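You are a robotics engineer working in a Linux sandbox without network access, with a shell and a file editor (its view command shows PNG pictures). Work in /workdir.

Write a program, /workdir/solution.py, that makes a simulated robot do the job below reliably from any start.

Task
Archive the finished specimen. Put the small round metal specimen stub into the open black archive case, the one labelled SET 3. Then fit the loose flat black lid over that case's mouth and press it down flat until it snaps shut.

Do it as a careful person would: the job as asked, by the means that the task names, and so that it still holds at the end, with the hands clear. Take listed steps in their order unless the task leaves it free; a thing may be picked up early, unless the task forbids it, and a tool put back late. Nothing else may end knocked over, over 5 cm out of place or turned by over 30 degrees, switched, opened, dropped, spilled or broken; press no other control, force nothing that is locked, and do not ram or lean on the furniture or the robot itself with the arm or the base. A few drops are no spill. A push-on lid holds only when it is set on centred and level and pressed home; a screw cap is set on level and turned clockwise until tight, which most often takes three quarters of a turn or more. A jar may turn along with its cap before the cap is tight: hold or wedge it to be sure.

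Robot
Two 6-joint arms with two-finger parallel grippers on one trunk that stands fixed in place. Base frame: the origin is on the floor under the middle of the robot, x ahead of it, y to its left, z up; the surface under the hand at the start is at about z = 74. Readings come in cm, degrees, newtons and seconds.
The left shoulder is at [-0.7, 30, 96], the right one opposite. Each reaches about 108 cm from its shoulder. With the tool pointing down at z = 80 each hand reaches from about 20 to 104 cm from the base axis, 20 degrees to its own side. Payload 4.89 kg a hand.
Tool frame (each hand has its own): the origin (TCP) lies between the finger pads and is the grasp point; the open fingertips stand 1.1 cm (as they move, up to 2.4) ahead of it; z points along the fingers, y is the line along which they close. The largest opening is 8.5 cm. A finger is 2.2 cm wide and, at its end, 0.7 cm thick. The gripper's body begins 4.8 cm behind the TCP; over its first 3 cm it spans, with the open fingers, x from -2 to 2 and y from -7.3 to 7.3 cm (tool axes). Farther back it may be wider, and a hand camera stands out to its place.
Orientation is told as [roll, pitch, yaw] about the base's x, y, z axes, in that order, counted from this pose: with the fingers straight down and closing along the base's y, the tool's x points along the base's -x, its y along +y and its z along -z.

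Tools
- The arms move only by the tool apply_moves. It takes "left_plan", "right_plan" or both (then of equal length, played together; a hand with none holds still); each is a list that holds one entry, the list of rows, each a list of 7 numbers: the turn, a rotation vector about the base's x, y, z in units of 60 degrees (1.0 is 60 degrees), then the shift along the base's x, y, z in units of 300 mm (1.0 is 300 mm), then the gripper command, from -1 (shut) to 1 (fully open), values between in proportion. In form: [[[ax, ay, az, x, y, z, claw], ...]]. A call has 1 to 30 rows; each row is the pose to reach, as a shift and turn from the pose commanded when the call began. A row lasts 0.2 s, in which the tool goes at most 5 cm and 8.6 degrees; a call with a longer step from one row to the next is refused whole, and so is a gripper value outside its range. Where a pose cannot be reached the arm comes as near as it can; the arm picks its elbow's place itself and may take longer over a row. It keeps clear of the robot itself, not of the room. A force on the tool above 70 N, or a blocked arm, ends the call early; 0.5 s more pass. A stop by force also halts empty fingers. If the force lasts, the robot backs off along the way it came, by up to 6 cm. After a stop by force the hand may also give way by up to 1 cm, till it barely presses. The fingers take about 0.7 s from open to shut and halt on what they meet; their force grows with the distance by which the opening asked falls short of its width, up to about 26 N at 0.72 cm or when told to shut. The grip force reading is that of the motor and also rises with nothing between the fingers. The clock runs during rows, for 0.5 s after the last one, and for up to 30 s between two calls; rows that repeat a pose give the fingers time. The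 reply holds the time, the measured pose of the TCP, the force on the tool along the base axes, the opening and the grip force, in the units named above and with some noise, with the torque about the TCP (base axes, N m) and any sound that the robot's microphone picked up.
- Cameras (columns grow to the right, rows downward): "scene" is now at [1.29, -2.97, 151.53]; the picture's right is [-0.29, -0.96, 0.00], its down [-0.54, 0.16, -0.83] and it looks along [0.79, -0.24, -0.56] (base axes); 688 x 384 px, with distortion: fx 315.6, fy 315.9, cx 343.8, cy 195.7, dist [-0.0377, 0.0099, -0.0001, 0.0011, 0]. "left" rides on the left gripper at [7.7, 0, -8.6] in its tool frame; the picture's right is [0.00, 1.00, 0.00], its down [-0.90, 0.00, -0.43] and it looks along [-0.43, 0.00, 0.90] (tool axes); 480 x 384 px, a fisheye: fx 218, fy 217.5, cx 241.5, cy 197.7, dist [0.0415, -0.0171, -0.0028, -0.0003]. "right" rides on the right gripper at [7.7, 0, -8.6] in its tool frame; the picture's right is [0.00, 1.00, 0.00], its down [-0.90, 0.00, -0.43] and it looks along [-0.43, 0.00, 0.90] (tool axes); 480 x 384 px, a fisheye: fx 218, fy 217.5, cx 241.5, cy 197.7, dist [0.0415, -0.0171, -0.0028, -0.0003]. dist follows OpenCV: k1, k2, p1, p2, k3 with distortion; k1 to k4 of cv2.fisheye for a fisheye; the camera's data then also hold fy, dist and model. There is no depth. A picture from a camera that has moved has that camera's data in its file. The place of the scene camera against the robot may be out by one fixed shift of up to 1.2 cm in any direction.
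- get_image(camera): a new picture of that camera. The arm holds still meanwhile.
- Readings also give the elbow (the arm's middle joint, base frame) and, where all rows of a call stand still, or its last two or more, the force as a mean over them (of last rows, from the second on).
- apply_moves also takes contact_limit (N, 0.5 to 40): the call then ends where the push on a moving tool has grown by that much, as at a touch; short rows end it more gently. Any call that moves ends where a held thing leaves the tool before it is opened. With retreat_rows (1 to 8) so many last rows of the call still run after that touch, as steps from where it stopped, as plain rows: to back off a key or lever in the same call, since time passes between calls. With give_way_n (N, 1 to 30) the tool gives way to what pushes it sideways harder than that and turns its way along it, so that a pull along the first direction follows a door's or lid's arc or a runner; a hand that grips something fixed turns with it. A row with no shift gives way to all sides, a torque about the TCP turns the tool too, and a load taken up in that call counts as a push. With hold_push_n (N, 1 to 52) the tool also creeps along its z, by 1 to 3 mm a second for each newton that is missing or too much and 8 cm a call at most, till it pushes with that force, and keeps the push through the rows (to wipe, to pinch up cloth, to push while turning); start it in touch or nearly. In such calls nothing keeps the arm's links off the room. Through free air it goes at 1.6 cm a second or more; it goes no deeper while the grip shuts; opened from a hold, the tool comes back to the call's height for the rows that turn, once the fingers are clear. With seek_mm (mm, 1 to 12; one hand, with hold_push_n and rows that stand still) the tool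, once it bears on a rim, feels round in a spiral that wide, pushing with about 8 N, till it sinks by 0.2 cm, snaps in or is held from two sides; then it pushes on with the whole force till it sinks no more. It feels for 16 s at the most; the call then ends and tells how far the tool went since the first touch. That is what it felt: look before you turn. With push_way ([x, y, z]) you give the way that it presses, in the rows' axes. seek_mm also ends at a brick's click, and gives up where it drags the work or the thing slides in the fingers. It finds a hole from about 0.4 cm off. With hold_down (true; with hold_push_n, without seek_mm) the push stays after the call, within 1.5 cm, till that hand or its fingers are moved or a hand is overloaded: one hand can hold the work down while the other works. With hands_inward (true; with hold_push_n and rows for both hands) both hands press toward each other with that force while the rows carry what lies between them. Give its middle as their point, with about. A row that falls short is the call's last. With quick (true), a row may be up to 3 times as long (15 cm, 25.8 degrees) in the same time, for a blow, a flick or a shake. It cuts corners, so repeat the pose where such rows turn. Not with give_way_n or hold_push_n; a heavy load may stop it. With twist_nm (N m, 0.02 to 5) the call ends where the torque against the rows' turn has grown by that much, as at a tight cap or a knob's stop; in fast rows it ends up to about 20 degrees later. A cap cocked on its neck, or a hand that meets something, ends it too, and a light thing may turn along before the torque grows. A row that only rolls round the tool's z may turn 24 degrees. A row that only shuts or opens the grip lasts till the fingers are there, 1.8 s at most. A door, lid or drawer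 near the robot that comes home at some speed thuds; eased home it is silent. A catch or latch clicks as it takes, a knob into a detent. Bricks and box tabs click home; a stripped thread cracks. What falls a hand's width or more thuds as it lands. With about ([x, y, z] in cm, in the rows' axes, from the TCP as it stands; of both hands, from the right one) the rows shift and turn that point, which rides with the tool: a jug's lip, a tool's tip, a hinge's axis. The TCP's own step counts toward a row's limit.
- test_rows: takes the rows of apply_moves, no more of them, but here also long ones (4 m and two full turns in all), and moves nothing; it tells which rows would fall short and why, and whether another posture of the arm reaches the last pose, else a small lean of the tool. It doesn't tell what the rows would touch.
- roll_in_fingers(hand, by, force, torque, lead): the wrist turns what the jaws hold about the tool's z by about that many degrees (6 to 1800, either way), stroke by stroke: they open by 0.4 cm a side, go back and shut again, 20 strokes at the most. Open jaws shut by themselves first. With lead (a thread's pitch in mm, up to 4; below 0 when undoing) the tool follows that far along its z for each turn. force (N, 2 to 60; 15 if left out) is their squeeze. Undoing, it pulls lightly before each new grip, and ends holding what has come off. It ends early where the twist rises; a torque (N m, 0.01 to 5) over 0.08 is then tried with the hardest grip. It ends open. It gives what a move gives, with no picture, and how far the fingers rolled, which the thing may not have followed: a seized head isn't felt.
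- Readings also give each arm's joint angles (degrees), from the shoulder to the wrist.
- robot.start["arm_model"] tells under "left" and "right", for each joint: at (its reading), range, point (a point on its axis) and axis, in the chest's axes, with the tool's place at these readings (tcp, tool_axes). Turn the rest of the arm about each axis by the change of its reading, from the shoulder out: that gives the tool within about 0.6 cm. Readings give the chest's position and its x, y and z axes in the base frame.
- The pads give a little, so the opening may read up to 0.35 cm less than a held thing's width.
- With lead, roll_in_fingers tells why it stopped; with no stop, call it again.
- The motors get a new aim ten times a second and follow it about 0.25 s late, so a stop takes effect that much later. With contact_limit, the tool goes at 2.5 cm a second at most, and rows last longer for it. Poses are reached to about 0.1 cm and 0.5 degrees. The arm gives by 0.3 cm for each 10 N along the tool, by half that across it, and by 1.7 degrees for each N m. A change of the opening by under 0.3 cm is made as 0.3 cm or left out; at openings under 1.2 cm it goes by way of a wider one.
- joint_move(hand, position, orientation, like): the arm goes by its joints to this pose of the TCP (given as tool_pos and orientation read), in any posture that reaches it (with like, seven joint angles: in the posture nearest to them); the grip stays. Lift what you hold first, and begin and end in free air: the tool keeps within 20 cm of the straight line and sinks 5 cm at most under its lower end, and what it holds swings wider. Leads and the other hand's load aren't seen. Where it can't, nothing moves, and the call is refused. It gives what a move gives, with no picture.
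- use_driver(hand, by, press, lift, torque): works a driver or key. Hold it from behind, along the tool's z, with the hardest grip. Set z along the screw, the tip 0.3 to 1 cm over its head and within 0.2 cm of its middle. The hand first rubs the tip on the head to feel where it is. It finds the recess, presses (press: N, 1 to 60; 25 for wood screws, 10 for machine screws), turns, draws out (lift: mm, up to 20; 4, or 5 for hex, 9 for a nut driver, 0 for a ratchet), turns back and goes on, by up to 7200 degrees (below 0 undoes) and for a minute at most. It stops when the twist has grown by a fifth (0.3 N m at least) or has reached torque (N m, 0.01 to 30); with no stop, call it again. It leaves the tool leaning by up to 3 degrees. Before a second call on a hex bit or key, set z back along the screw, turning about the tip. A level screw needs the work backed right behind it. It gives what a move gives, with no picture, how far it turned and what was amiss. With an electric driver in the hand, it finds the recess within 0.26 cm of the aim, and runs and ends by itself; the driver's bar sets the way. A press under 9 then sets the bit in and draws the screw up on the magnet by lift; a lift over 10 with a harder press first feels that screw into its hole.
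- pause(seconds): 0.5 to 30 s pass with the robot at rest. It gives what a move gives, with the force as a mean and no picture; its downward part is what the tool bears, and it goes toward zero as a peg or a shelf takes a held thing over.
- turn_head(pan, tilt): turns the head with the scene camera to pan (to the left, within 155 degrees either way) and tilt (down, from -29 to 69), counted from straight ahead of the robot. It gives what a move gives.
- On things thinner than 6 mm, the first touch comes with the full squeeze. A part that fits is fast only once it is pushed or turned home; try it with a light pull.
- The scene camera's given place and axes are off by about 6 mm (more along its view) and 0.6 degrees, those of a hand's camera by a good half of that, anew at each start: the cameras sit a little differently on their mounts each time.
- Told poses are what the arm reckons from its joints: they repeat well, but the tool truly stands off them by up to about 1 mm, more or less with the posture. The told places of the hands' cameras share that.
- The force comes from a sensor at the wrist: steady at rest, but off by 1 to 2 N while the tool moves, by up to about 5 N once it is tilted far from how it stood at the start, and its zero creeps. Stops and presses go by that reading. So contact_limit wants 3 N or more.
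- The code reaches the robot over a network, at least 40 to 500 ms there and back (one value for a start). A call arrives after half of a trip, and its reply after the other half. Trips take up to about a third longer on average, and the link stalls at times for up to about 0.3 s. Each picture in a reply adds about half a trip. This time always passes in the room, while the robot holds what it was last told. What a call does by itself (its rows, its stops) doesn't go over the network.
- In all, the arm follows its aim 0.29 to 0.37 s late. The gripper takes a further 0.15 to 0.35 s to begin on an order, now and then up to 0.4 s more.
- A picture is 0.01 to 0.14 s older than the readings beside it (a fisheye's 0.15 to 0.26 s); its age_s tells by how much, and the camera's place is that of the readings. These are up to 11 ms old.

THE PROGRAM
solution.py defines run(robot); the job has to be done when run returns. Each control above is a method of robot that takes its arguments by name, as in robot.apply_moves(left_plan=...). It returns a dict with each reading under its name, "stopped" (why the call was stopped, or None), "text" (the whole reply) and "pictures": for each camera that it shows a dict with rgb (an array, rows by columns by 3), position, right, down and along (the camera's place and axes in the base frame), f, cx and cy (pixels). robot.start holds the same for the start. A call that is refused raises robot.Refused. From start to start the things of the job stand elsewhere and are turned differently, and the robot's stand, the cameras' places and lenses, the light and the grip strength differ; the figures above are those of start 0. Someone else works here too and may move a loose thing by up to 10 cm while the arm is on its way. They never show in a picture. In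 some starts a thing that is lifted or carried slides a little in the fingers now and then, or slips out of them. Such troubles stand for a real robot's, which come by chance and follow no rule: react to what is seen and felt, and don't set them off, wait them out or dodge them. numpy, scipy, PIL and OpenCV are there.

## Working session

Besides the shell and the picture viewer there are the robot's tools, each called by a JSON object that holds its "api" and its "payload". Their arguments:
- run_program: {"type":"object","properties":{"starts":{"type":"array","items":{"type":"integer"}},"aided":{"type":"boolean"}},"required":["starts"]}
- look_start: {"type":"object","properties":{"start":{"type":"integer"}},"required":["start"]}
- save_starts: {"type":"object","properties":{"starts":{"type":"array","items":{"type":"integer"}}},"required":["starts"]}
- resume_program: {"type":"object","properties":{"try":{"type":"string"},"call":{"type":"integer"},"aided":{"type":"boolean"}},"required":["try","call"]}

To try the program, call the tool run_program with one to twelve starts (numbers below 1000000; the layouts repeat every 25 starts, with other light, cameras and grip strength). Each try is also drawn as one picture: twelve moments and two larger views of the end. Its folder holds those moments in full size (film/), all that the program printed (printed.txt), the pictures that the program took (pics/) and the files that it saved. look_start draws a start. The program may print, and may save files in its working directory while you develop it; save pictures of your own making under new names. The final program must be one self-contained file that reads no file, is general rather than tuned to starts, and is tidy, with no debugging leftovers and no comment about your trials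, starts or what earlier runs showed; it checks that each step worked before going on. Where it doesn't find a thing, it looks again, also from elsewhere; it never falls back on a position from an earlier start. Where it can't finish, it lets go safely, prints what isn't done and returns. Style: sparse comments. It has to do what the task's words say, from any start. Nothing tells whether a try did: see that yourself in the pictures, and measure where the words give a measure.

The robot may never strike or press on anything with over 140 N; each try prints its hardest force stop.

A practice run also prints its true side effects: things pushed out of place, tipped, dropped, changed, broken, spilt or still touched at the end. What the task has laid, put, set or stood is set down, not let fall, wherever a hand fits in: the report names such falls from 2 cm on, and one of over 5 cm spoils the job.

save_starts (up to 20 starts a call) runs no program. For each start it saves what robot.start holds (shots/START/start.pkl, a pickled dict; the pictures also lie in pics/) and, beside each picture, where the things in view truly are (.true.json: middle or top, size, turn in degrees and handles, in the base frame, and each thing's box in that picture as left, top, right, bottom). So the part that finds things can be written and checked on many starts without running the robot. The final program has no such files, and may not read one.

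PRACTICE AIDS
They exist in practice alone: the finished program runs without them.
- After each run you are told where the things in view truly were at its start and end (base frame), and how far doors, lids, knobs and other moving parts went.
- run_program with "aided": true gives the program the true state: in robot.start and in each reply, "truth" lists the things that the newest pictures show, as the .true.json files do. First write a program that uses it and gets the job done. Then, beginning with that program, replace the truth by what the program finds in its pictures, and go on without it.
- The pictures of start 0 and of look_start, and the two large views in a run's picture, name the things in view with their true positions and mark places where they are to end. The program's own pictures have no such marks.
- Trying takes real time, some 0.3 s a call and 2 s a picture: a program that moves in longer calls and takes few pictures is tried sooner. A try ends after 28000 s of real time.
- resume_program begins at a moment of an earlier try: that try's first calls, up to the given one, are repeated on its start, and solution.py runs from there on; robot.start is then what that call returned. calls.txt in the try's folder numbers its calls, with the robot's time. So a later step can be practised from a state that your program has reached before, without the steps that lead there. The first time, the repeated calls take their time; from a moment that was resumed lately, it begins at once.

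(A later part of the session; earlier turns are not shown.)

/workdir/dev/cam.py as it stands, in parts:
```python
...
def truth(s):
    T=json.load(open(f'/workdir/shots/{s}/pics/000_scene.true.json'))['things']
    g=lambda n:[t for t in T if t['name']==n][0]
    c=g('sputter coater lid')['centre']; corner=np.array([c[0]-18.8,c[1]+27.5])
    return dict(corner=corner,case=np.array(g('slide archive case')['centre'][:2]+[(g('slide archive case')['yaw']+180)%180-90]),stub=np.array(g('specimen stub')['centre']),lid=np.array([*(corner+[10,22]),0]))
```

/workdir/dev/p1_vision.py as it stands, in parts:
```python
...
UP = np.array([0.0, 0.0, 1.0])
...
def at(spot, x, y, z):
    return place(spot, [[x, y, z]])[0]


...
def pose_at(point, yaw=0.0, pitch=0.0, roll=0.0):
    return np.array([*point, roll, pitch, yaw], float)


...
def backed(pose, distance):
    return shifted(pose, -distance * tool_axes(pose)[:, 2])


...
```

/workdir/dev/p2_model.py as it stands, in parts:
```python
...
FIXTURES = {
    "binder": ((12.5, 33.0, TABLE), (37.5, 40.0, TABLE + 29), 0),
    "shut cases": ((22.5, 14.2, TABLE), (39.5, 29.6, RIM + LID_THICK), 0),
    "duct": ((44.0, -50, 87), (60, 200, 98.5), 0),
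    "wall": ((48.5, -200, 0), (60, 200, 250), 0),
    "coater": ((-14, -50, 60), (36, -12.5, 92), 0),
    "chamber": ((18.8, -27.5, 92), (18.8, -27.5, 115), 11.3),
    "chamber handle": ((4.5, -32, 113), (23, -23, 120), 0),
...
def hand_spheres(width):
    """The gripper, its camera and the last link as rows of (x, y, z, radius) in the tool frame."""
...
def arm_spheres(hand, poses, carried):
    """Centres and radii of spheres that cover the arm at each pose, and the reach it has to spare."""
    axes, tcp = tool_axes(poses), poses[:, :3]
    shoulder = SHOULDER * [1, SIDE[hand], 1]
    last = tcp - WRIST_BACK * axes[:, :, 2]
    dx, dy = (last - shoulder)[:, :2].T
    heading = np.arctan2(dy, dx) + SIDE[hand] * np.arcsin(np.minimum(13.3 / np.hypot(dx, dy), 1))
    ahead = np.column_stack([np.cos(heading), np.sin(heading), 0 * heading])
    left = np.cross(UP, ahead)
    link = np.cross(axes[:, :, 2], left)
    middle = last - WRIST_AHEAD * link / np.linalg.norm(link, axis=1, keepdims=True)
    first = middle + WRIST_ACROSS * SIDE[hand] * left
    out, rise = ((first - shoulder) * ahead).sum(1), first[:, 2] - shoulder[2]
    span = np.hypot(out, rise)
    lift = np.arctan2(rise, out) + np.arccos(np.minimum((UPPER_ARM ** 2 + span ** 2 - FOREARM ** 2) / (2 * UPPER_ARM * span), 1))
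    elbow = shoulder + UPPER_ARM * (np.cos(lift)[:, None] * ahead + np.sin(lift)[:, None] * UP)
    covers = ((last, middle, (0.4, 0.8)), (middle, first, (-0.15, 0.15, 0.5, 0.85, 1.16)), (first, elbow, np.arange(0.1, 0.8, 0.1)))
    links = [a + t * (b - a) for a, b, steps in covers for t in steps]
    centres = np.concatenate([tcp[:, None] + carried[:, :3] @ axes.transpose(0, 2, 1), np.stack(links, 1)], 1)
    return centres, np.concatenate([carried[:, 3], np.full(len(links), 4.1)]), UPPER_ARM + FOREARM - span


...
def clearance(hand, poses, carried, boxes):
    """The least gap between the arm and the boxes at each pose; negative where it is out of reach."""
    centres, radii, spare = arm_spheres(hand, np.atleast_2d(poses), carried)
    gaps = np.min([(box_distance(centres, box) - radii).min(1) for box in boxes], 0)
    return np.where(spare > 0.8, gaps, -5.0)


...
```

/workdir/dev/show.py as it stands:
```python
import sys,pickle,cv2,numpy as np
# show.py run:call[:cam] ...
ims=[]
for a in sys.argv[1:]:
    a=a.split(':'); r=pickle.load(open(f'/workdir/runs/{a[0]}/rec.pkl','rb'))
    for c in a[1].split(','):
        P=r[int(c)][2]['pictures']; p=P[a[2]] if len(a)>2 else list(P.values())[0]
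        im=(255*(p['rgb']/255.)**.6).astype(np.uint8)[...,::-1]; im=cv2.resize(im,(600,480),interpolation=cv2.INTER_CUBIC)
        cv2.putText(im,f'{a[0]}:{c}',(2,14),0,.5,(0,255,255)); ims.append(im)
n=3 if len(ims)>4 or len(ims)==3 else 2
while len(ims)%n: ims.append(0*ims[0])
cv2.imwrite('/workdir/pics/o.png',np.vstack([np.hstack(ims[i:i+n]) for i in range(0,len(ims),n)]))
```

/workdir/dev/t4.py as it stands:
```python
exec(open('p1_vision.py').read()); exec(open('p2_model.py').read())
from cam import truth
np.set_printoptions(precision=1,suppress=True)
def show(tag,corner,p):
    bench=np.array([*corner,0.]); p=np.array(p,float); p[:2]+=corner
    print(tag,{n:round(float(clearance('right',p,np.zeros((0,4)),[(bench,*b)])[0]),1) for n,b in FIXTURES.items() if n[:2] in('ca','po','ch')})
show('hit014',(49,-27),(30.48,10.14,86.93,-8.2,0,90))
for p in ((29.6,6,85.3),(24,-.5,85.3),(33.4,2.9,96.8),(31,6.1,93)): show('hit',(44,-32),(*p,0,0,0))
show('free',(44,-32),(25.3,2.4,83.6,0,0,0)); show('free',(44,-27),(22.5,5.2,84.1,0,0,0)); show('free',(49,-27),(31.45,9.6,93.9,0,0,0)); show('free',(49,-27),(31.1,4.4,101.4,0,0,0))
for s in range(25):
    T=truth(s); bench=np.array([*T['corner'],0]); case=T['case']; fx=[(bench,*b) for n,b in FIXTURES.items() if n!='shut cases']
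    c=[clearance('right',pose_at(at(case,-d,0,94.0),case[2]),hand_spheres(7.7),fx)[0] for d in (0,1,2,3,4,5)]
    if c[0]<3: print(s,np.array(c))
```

```bash
cd /workdir/dev; python3 - <<'E'
s=open('p2_model.py').read()
s=s.replace('''    centres = np.concatenate([tcp[:, None]''','''    bulge = [middle + t * (first - middle) + 4.4 * (np.cos(a) * ahead + np.sin(a) * UP)
             for t in (0.75, 1.0, 1.2) for a in np.radians([-90, -60, -30, 0, 30])]
    centres = np.concatenate([tcp[:, None]''').replace('np.stack(links, 1)], 1)','np.stack(links + bulge, 1)], 1)').replace('np.full(len(links), 4.1)])','[4.1] * len(links), [3.2] * len(bulge)])')
a=s.index('    "chamber": ('); b=s.index('}\n\nSIDE')
s=s[:a]+'''    "chamber": ((18.8, -27.5, 92), (18.8, -27.5, 114), 11.3),
    "chamber handle": ((4.5, -32, 113), (23, -23, 120), 0),
    "post": ((21, -18, 92), (25.5, -14, 110.3), 0),
    "cable foot": ((27.8, -14, 93), (29, -9, 102), 0.5),
    "cable": ((27.2, -14, 102), (29, -6.1, 112), 0.5),
    "cable arch": ((28.3, -25, 112), (29, -9, 117), 0.5),
'''+s[b:]
open('p2_model.py','w').write(s)
E
python3 t4.py
```

```text
hit014 {'chamber': 6.1, 'chamber handle': 11.9, 'post': 4.0, 'cable foot': 3.8, 'cable': -0.6, 'cable arch': 2.0}
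hit {'chamber': 3.0, 'chamber handle': 10.2, 'post': 0.8, 'cable foot': 2.8, 'cable': -1.1, 'cable arch': 0.6}
hit {'chamber': -2.3, 'chamber handle': 4.6, 'post': 0.3, 'cable foot': 8.1, 'cable': 4.7, 'cable arch': 7.1}
hit {'chamber': 1.6, 'chamber handle': 7.2, 'post': 3.3, 'cable foot': 11.6, 'cable': 1.7, 'cable arch': -1.6}
hit {'chamber': 3.6, 'chamber handle': 9.9, 'post': 1.9, 'cable foot': 8.4, 'cable': -0.2, 'cable arch': -1.4}
free {'chamber': 0.2, 'chamber handle': 7.5, 'post': -1.2, 'cable foot': 5.9, 'cable': 3.9, 'cable arch': 5.9}
free {'chamber': 2.2, 'chamber handle': 9.0, 'post': 1.0, 'cable foot': 6.9, 'cable': 4.9, 'cable arch': 6.6}
free {'chamber': 6.6, 'chamber handle': 11.5, 'post': 4.6, 'cable foot': 8.8, 'cable': -1.1, 'cable arch': -1.0}
free {'chamber': 3.3, 'chamber handle': 8.3, 'post': 8.0, 'cable foot': 16.3, 'cable': 6.4, 'cable arch': 2.4}
0 [-0.9 -0.5  0.   0.7  1.4  2.3]
1 [0.8 1.7 2.7 3.2 3.6 3.7]
4 [2.4 2.1 1.9 1.8 1.7 1.6]
5 [-3.5 -2.6 -1.8 -1.  -0.1  0.5]
6 [-0.8 -0.3  0.3  1.   1.8  2.6]
8 [2.1 2.3 2.5 2.8 3.2 3.6]
10 [0.9 1.  1.2 1.4 1.7 2.1]
11 [-0.8 -0.4  0.2  0.8  1.6  2.4]
14 [2.5 2.7 2.9 3.1 3.4 3.7]
22 [-0.1  0.4  1.1  1.8  2.7  3.5]
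```

```bash
cd /workdir/dev; cat > t5.py <<'E'
exec(open('p1_vision.py').read()); exec(open('p2_model.py').read())
from cam import truth
np.set_printoptions(precision=1,suppress=True,linewidth=200)
for s in (0,1,4,5,6,10,11,22):
    T=truth(s); bench=np.array([*T['corner'],0]); case=T['case']; fx=[(bench,*b) for n,b in FIXTURES.items() if n!='shut cases']
    print(s,[np.array([clearance('right',backed(pose_at(at(case,-d,0,92.4),case[2],p),1.62),hand_spheres(7.7),fx)[0] for p in (0,-4,-7,-10,-13,-16)]) for d in (0,1,2)])
E
python3 t5.py
```

```text
0 [array([-0.9, -0.3,  0.2,  0.8,  1.6,  2.6]), array([-0.5,  0.4,  0.9,  1.7,  2.6,  3.5]), array([0. , 1.1, 1.7, 2.6, 3.5, 4.4])]
1 [array([0.8, 2.4, 2.5, 2.9, 3.1, 3.5]), array([1.8, 2.7, 3. , 3.4, 3.7, 4.2]), array([2.7, 3.1, 3.6, 3.9, 4.2, 4.4])]
4 [array([2.4, 1.9, 1.6, 1.5, 1.4, 1.3]), array([2.1, 1.7, 1.5, 1.5, 1.4, 1.5]), array([1.9, 1.6, 1.5, 1.5, 1.5, 1.7])]
5 [array([-3.5, -2.3, -1.2, -1. , -1.1, -1.1]), array([-2.6, -1.4, -0.6, -0.6, -0.9, -0.5]), array([-1.8, -0.5, -0.2, -0.4, -0.3,  0. ])]
6 [array([-0.8, -0. ,  0.4,  1.1,  2. ,  2.9]), array([-0.3,  0.7,  1.2,  2. ,  3. ,  3.8]), array([0.3, 1.4, 2.1, 2.9, 3.9, 4.8])]
10 [array([0.9, 1. , 1.3, 1.6, 2. , 2.4]), array([1. , 1.3, 1.6, 2. , 2.4, 2.9]), array([1.2, 1.6, 2. , 2.4, 2.9, 3.4])]
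11 [array([-0.8, -0.1,  0.3,  1. ,  1.8,  2.8]), array([-0.4,  0.5,  1.1,  1.8,  2.8,  3.7]), array([0.2, 1.2, 1.9, 2.8, 3.7, 4.6])]
22 [array([-0.1,  0.6,  1.2,  2. ,  2.9,  3.8]), array([0.4, 1.3, 2. , 2.9, 3.9, 4.7]), array([1.1, 2.1, 2.9, 3.8, 4.9, 5.6])]
```

```bash
cd /workdir/dev; python3 - <<'E'
import pickle,json
r=pickle.load(open('../runs/014_start3/rec.pkl','rb'))
print(r[63][2]['stopped']); print(r[64][2]['text'][-500:]); print(r[65][2]['text'][-300:]); print([k for k in r[64][2]])
for t in json.load(open('../shots/3/pics/000_scene.true.json'))['things']:
    if t['name'] in('sputter coater lid','filament box','specimen stub'): print(t)
E
python3 show.py 014_start3:40,46,50 014_start11:27,33,37
```

```text
stopped in row 14 (right hand): the force on the tool changed by as much as was asked; the commanded pose now lies on the row's line, as far along as the tool got
-0.3, 0.1, 32.9]
right_contact_force: [-5.4, -0.6, 25.1]
right_mean force: [-4.36, 0.01, 19.87]
right_wrist_torque: [-0.24, 0.19, 0.28]
right_width: 7.21
right_gripper_force: 42.3
right_joint angles: [2.2, 13.4, 0.0, 105.6, 119.1, 90.3, -30.7]
right_elbow: [15.79, -40.9, 137.29]
right joints allow a turn about the tool's z of: [200.0, -140.0]
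chest position: [-0.06, 0.02, 95.98]
chest axes: [[1.0, 0.0, 0.0006], [0.0, 1.0, -0.0002], [-0.0006, 0.0002, 1.0]]
head pan, tilt: [-3.4, 42.7]
heard: snap
: 0.0
right_joint angles: [2.2, 13.4, 0.0, 105.5, 119.0, 90.3, -30.7]
right_elbow: [15.79, -40.9, 137.29]
right joints allow a turn about the tool's z of: [200.0, -140.0]
chest position: [-0.01, -0.0, 95.98]
chest axes: [[1.0, 0.0, 0.0], [0.0, 1.0, 0.0], [0.0, 0.0, 1.0]]
head pan, tilt: [-3.4, 42.7]
['stopped', 'text', 'time_s', 'left_tool_pos', 'left_orientation', 'left_contact_force', 'left_mean force', 'left_wrist_torque', 'left_width', 'left_gripper_force', 'left_joint angles', 'left_elbow', 'right_tool_pos', 'right_orientation', 'right_contact_force', 'right_mean force', 'right_wrist_torque', 'right_width', 'right_gripper_force', 'right_joint angles', 'right_elbow', "right joints allow a turn about the tool's z of", 'chest position', 'chest axes', 'head pan, tilt', 'heard', 'pictures']
{'name': 'specimen stub', 'centre': [84.8, 41.4, 74.9], 'size': [2.5, 2.5, 1.8], 'yaw': -97.0, 'tilt': 0, 'foot_top_z': [74.0, 75.8], 'box': [228, 195, 235, 202]}
{'name': 'sputter coater lid', 'centre': [67.8, -59.5, 115.4], 'handles': [[54.6, -59.5, 115.3]], 'moves': 'turns', 'axis': [0.0, 1.0, 0.0], 'pivot': [80.2, -59.5, 115.3], 'now': -0.0, 'shut_open': [0.0, 88.0], 'box': [500, 92, 593, 140]}
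```

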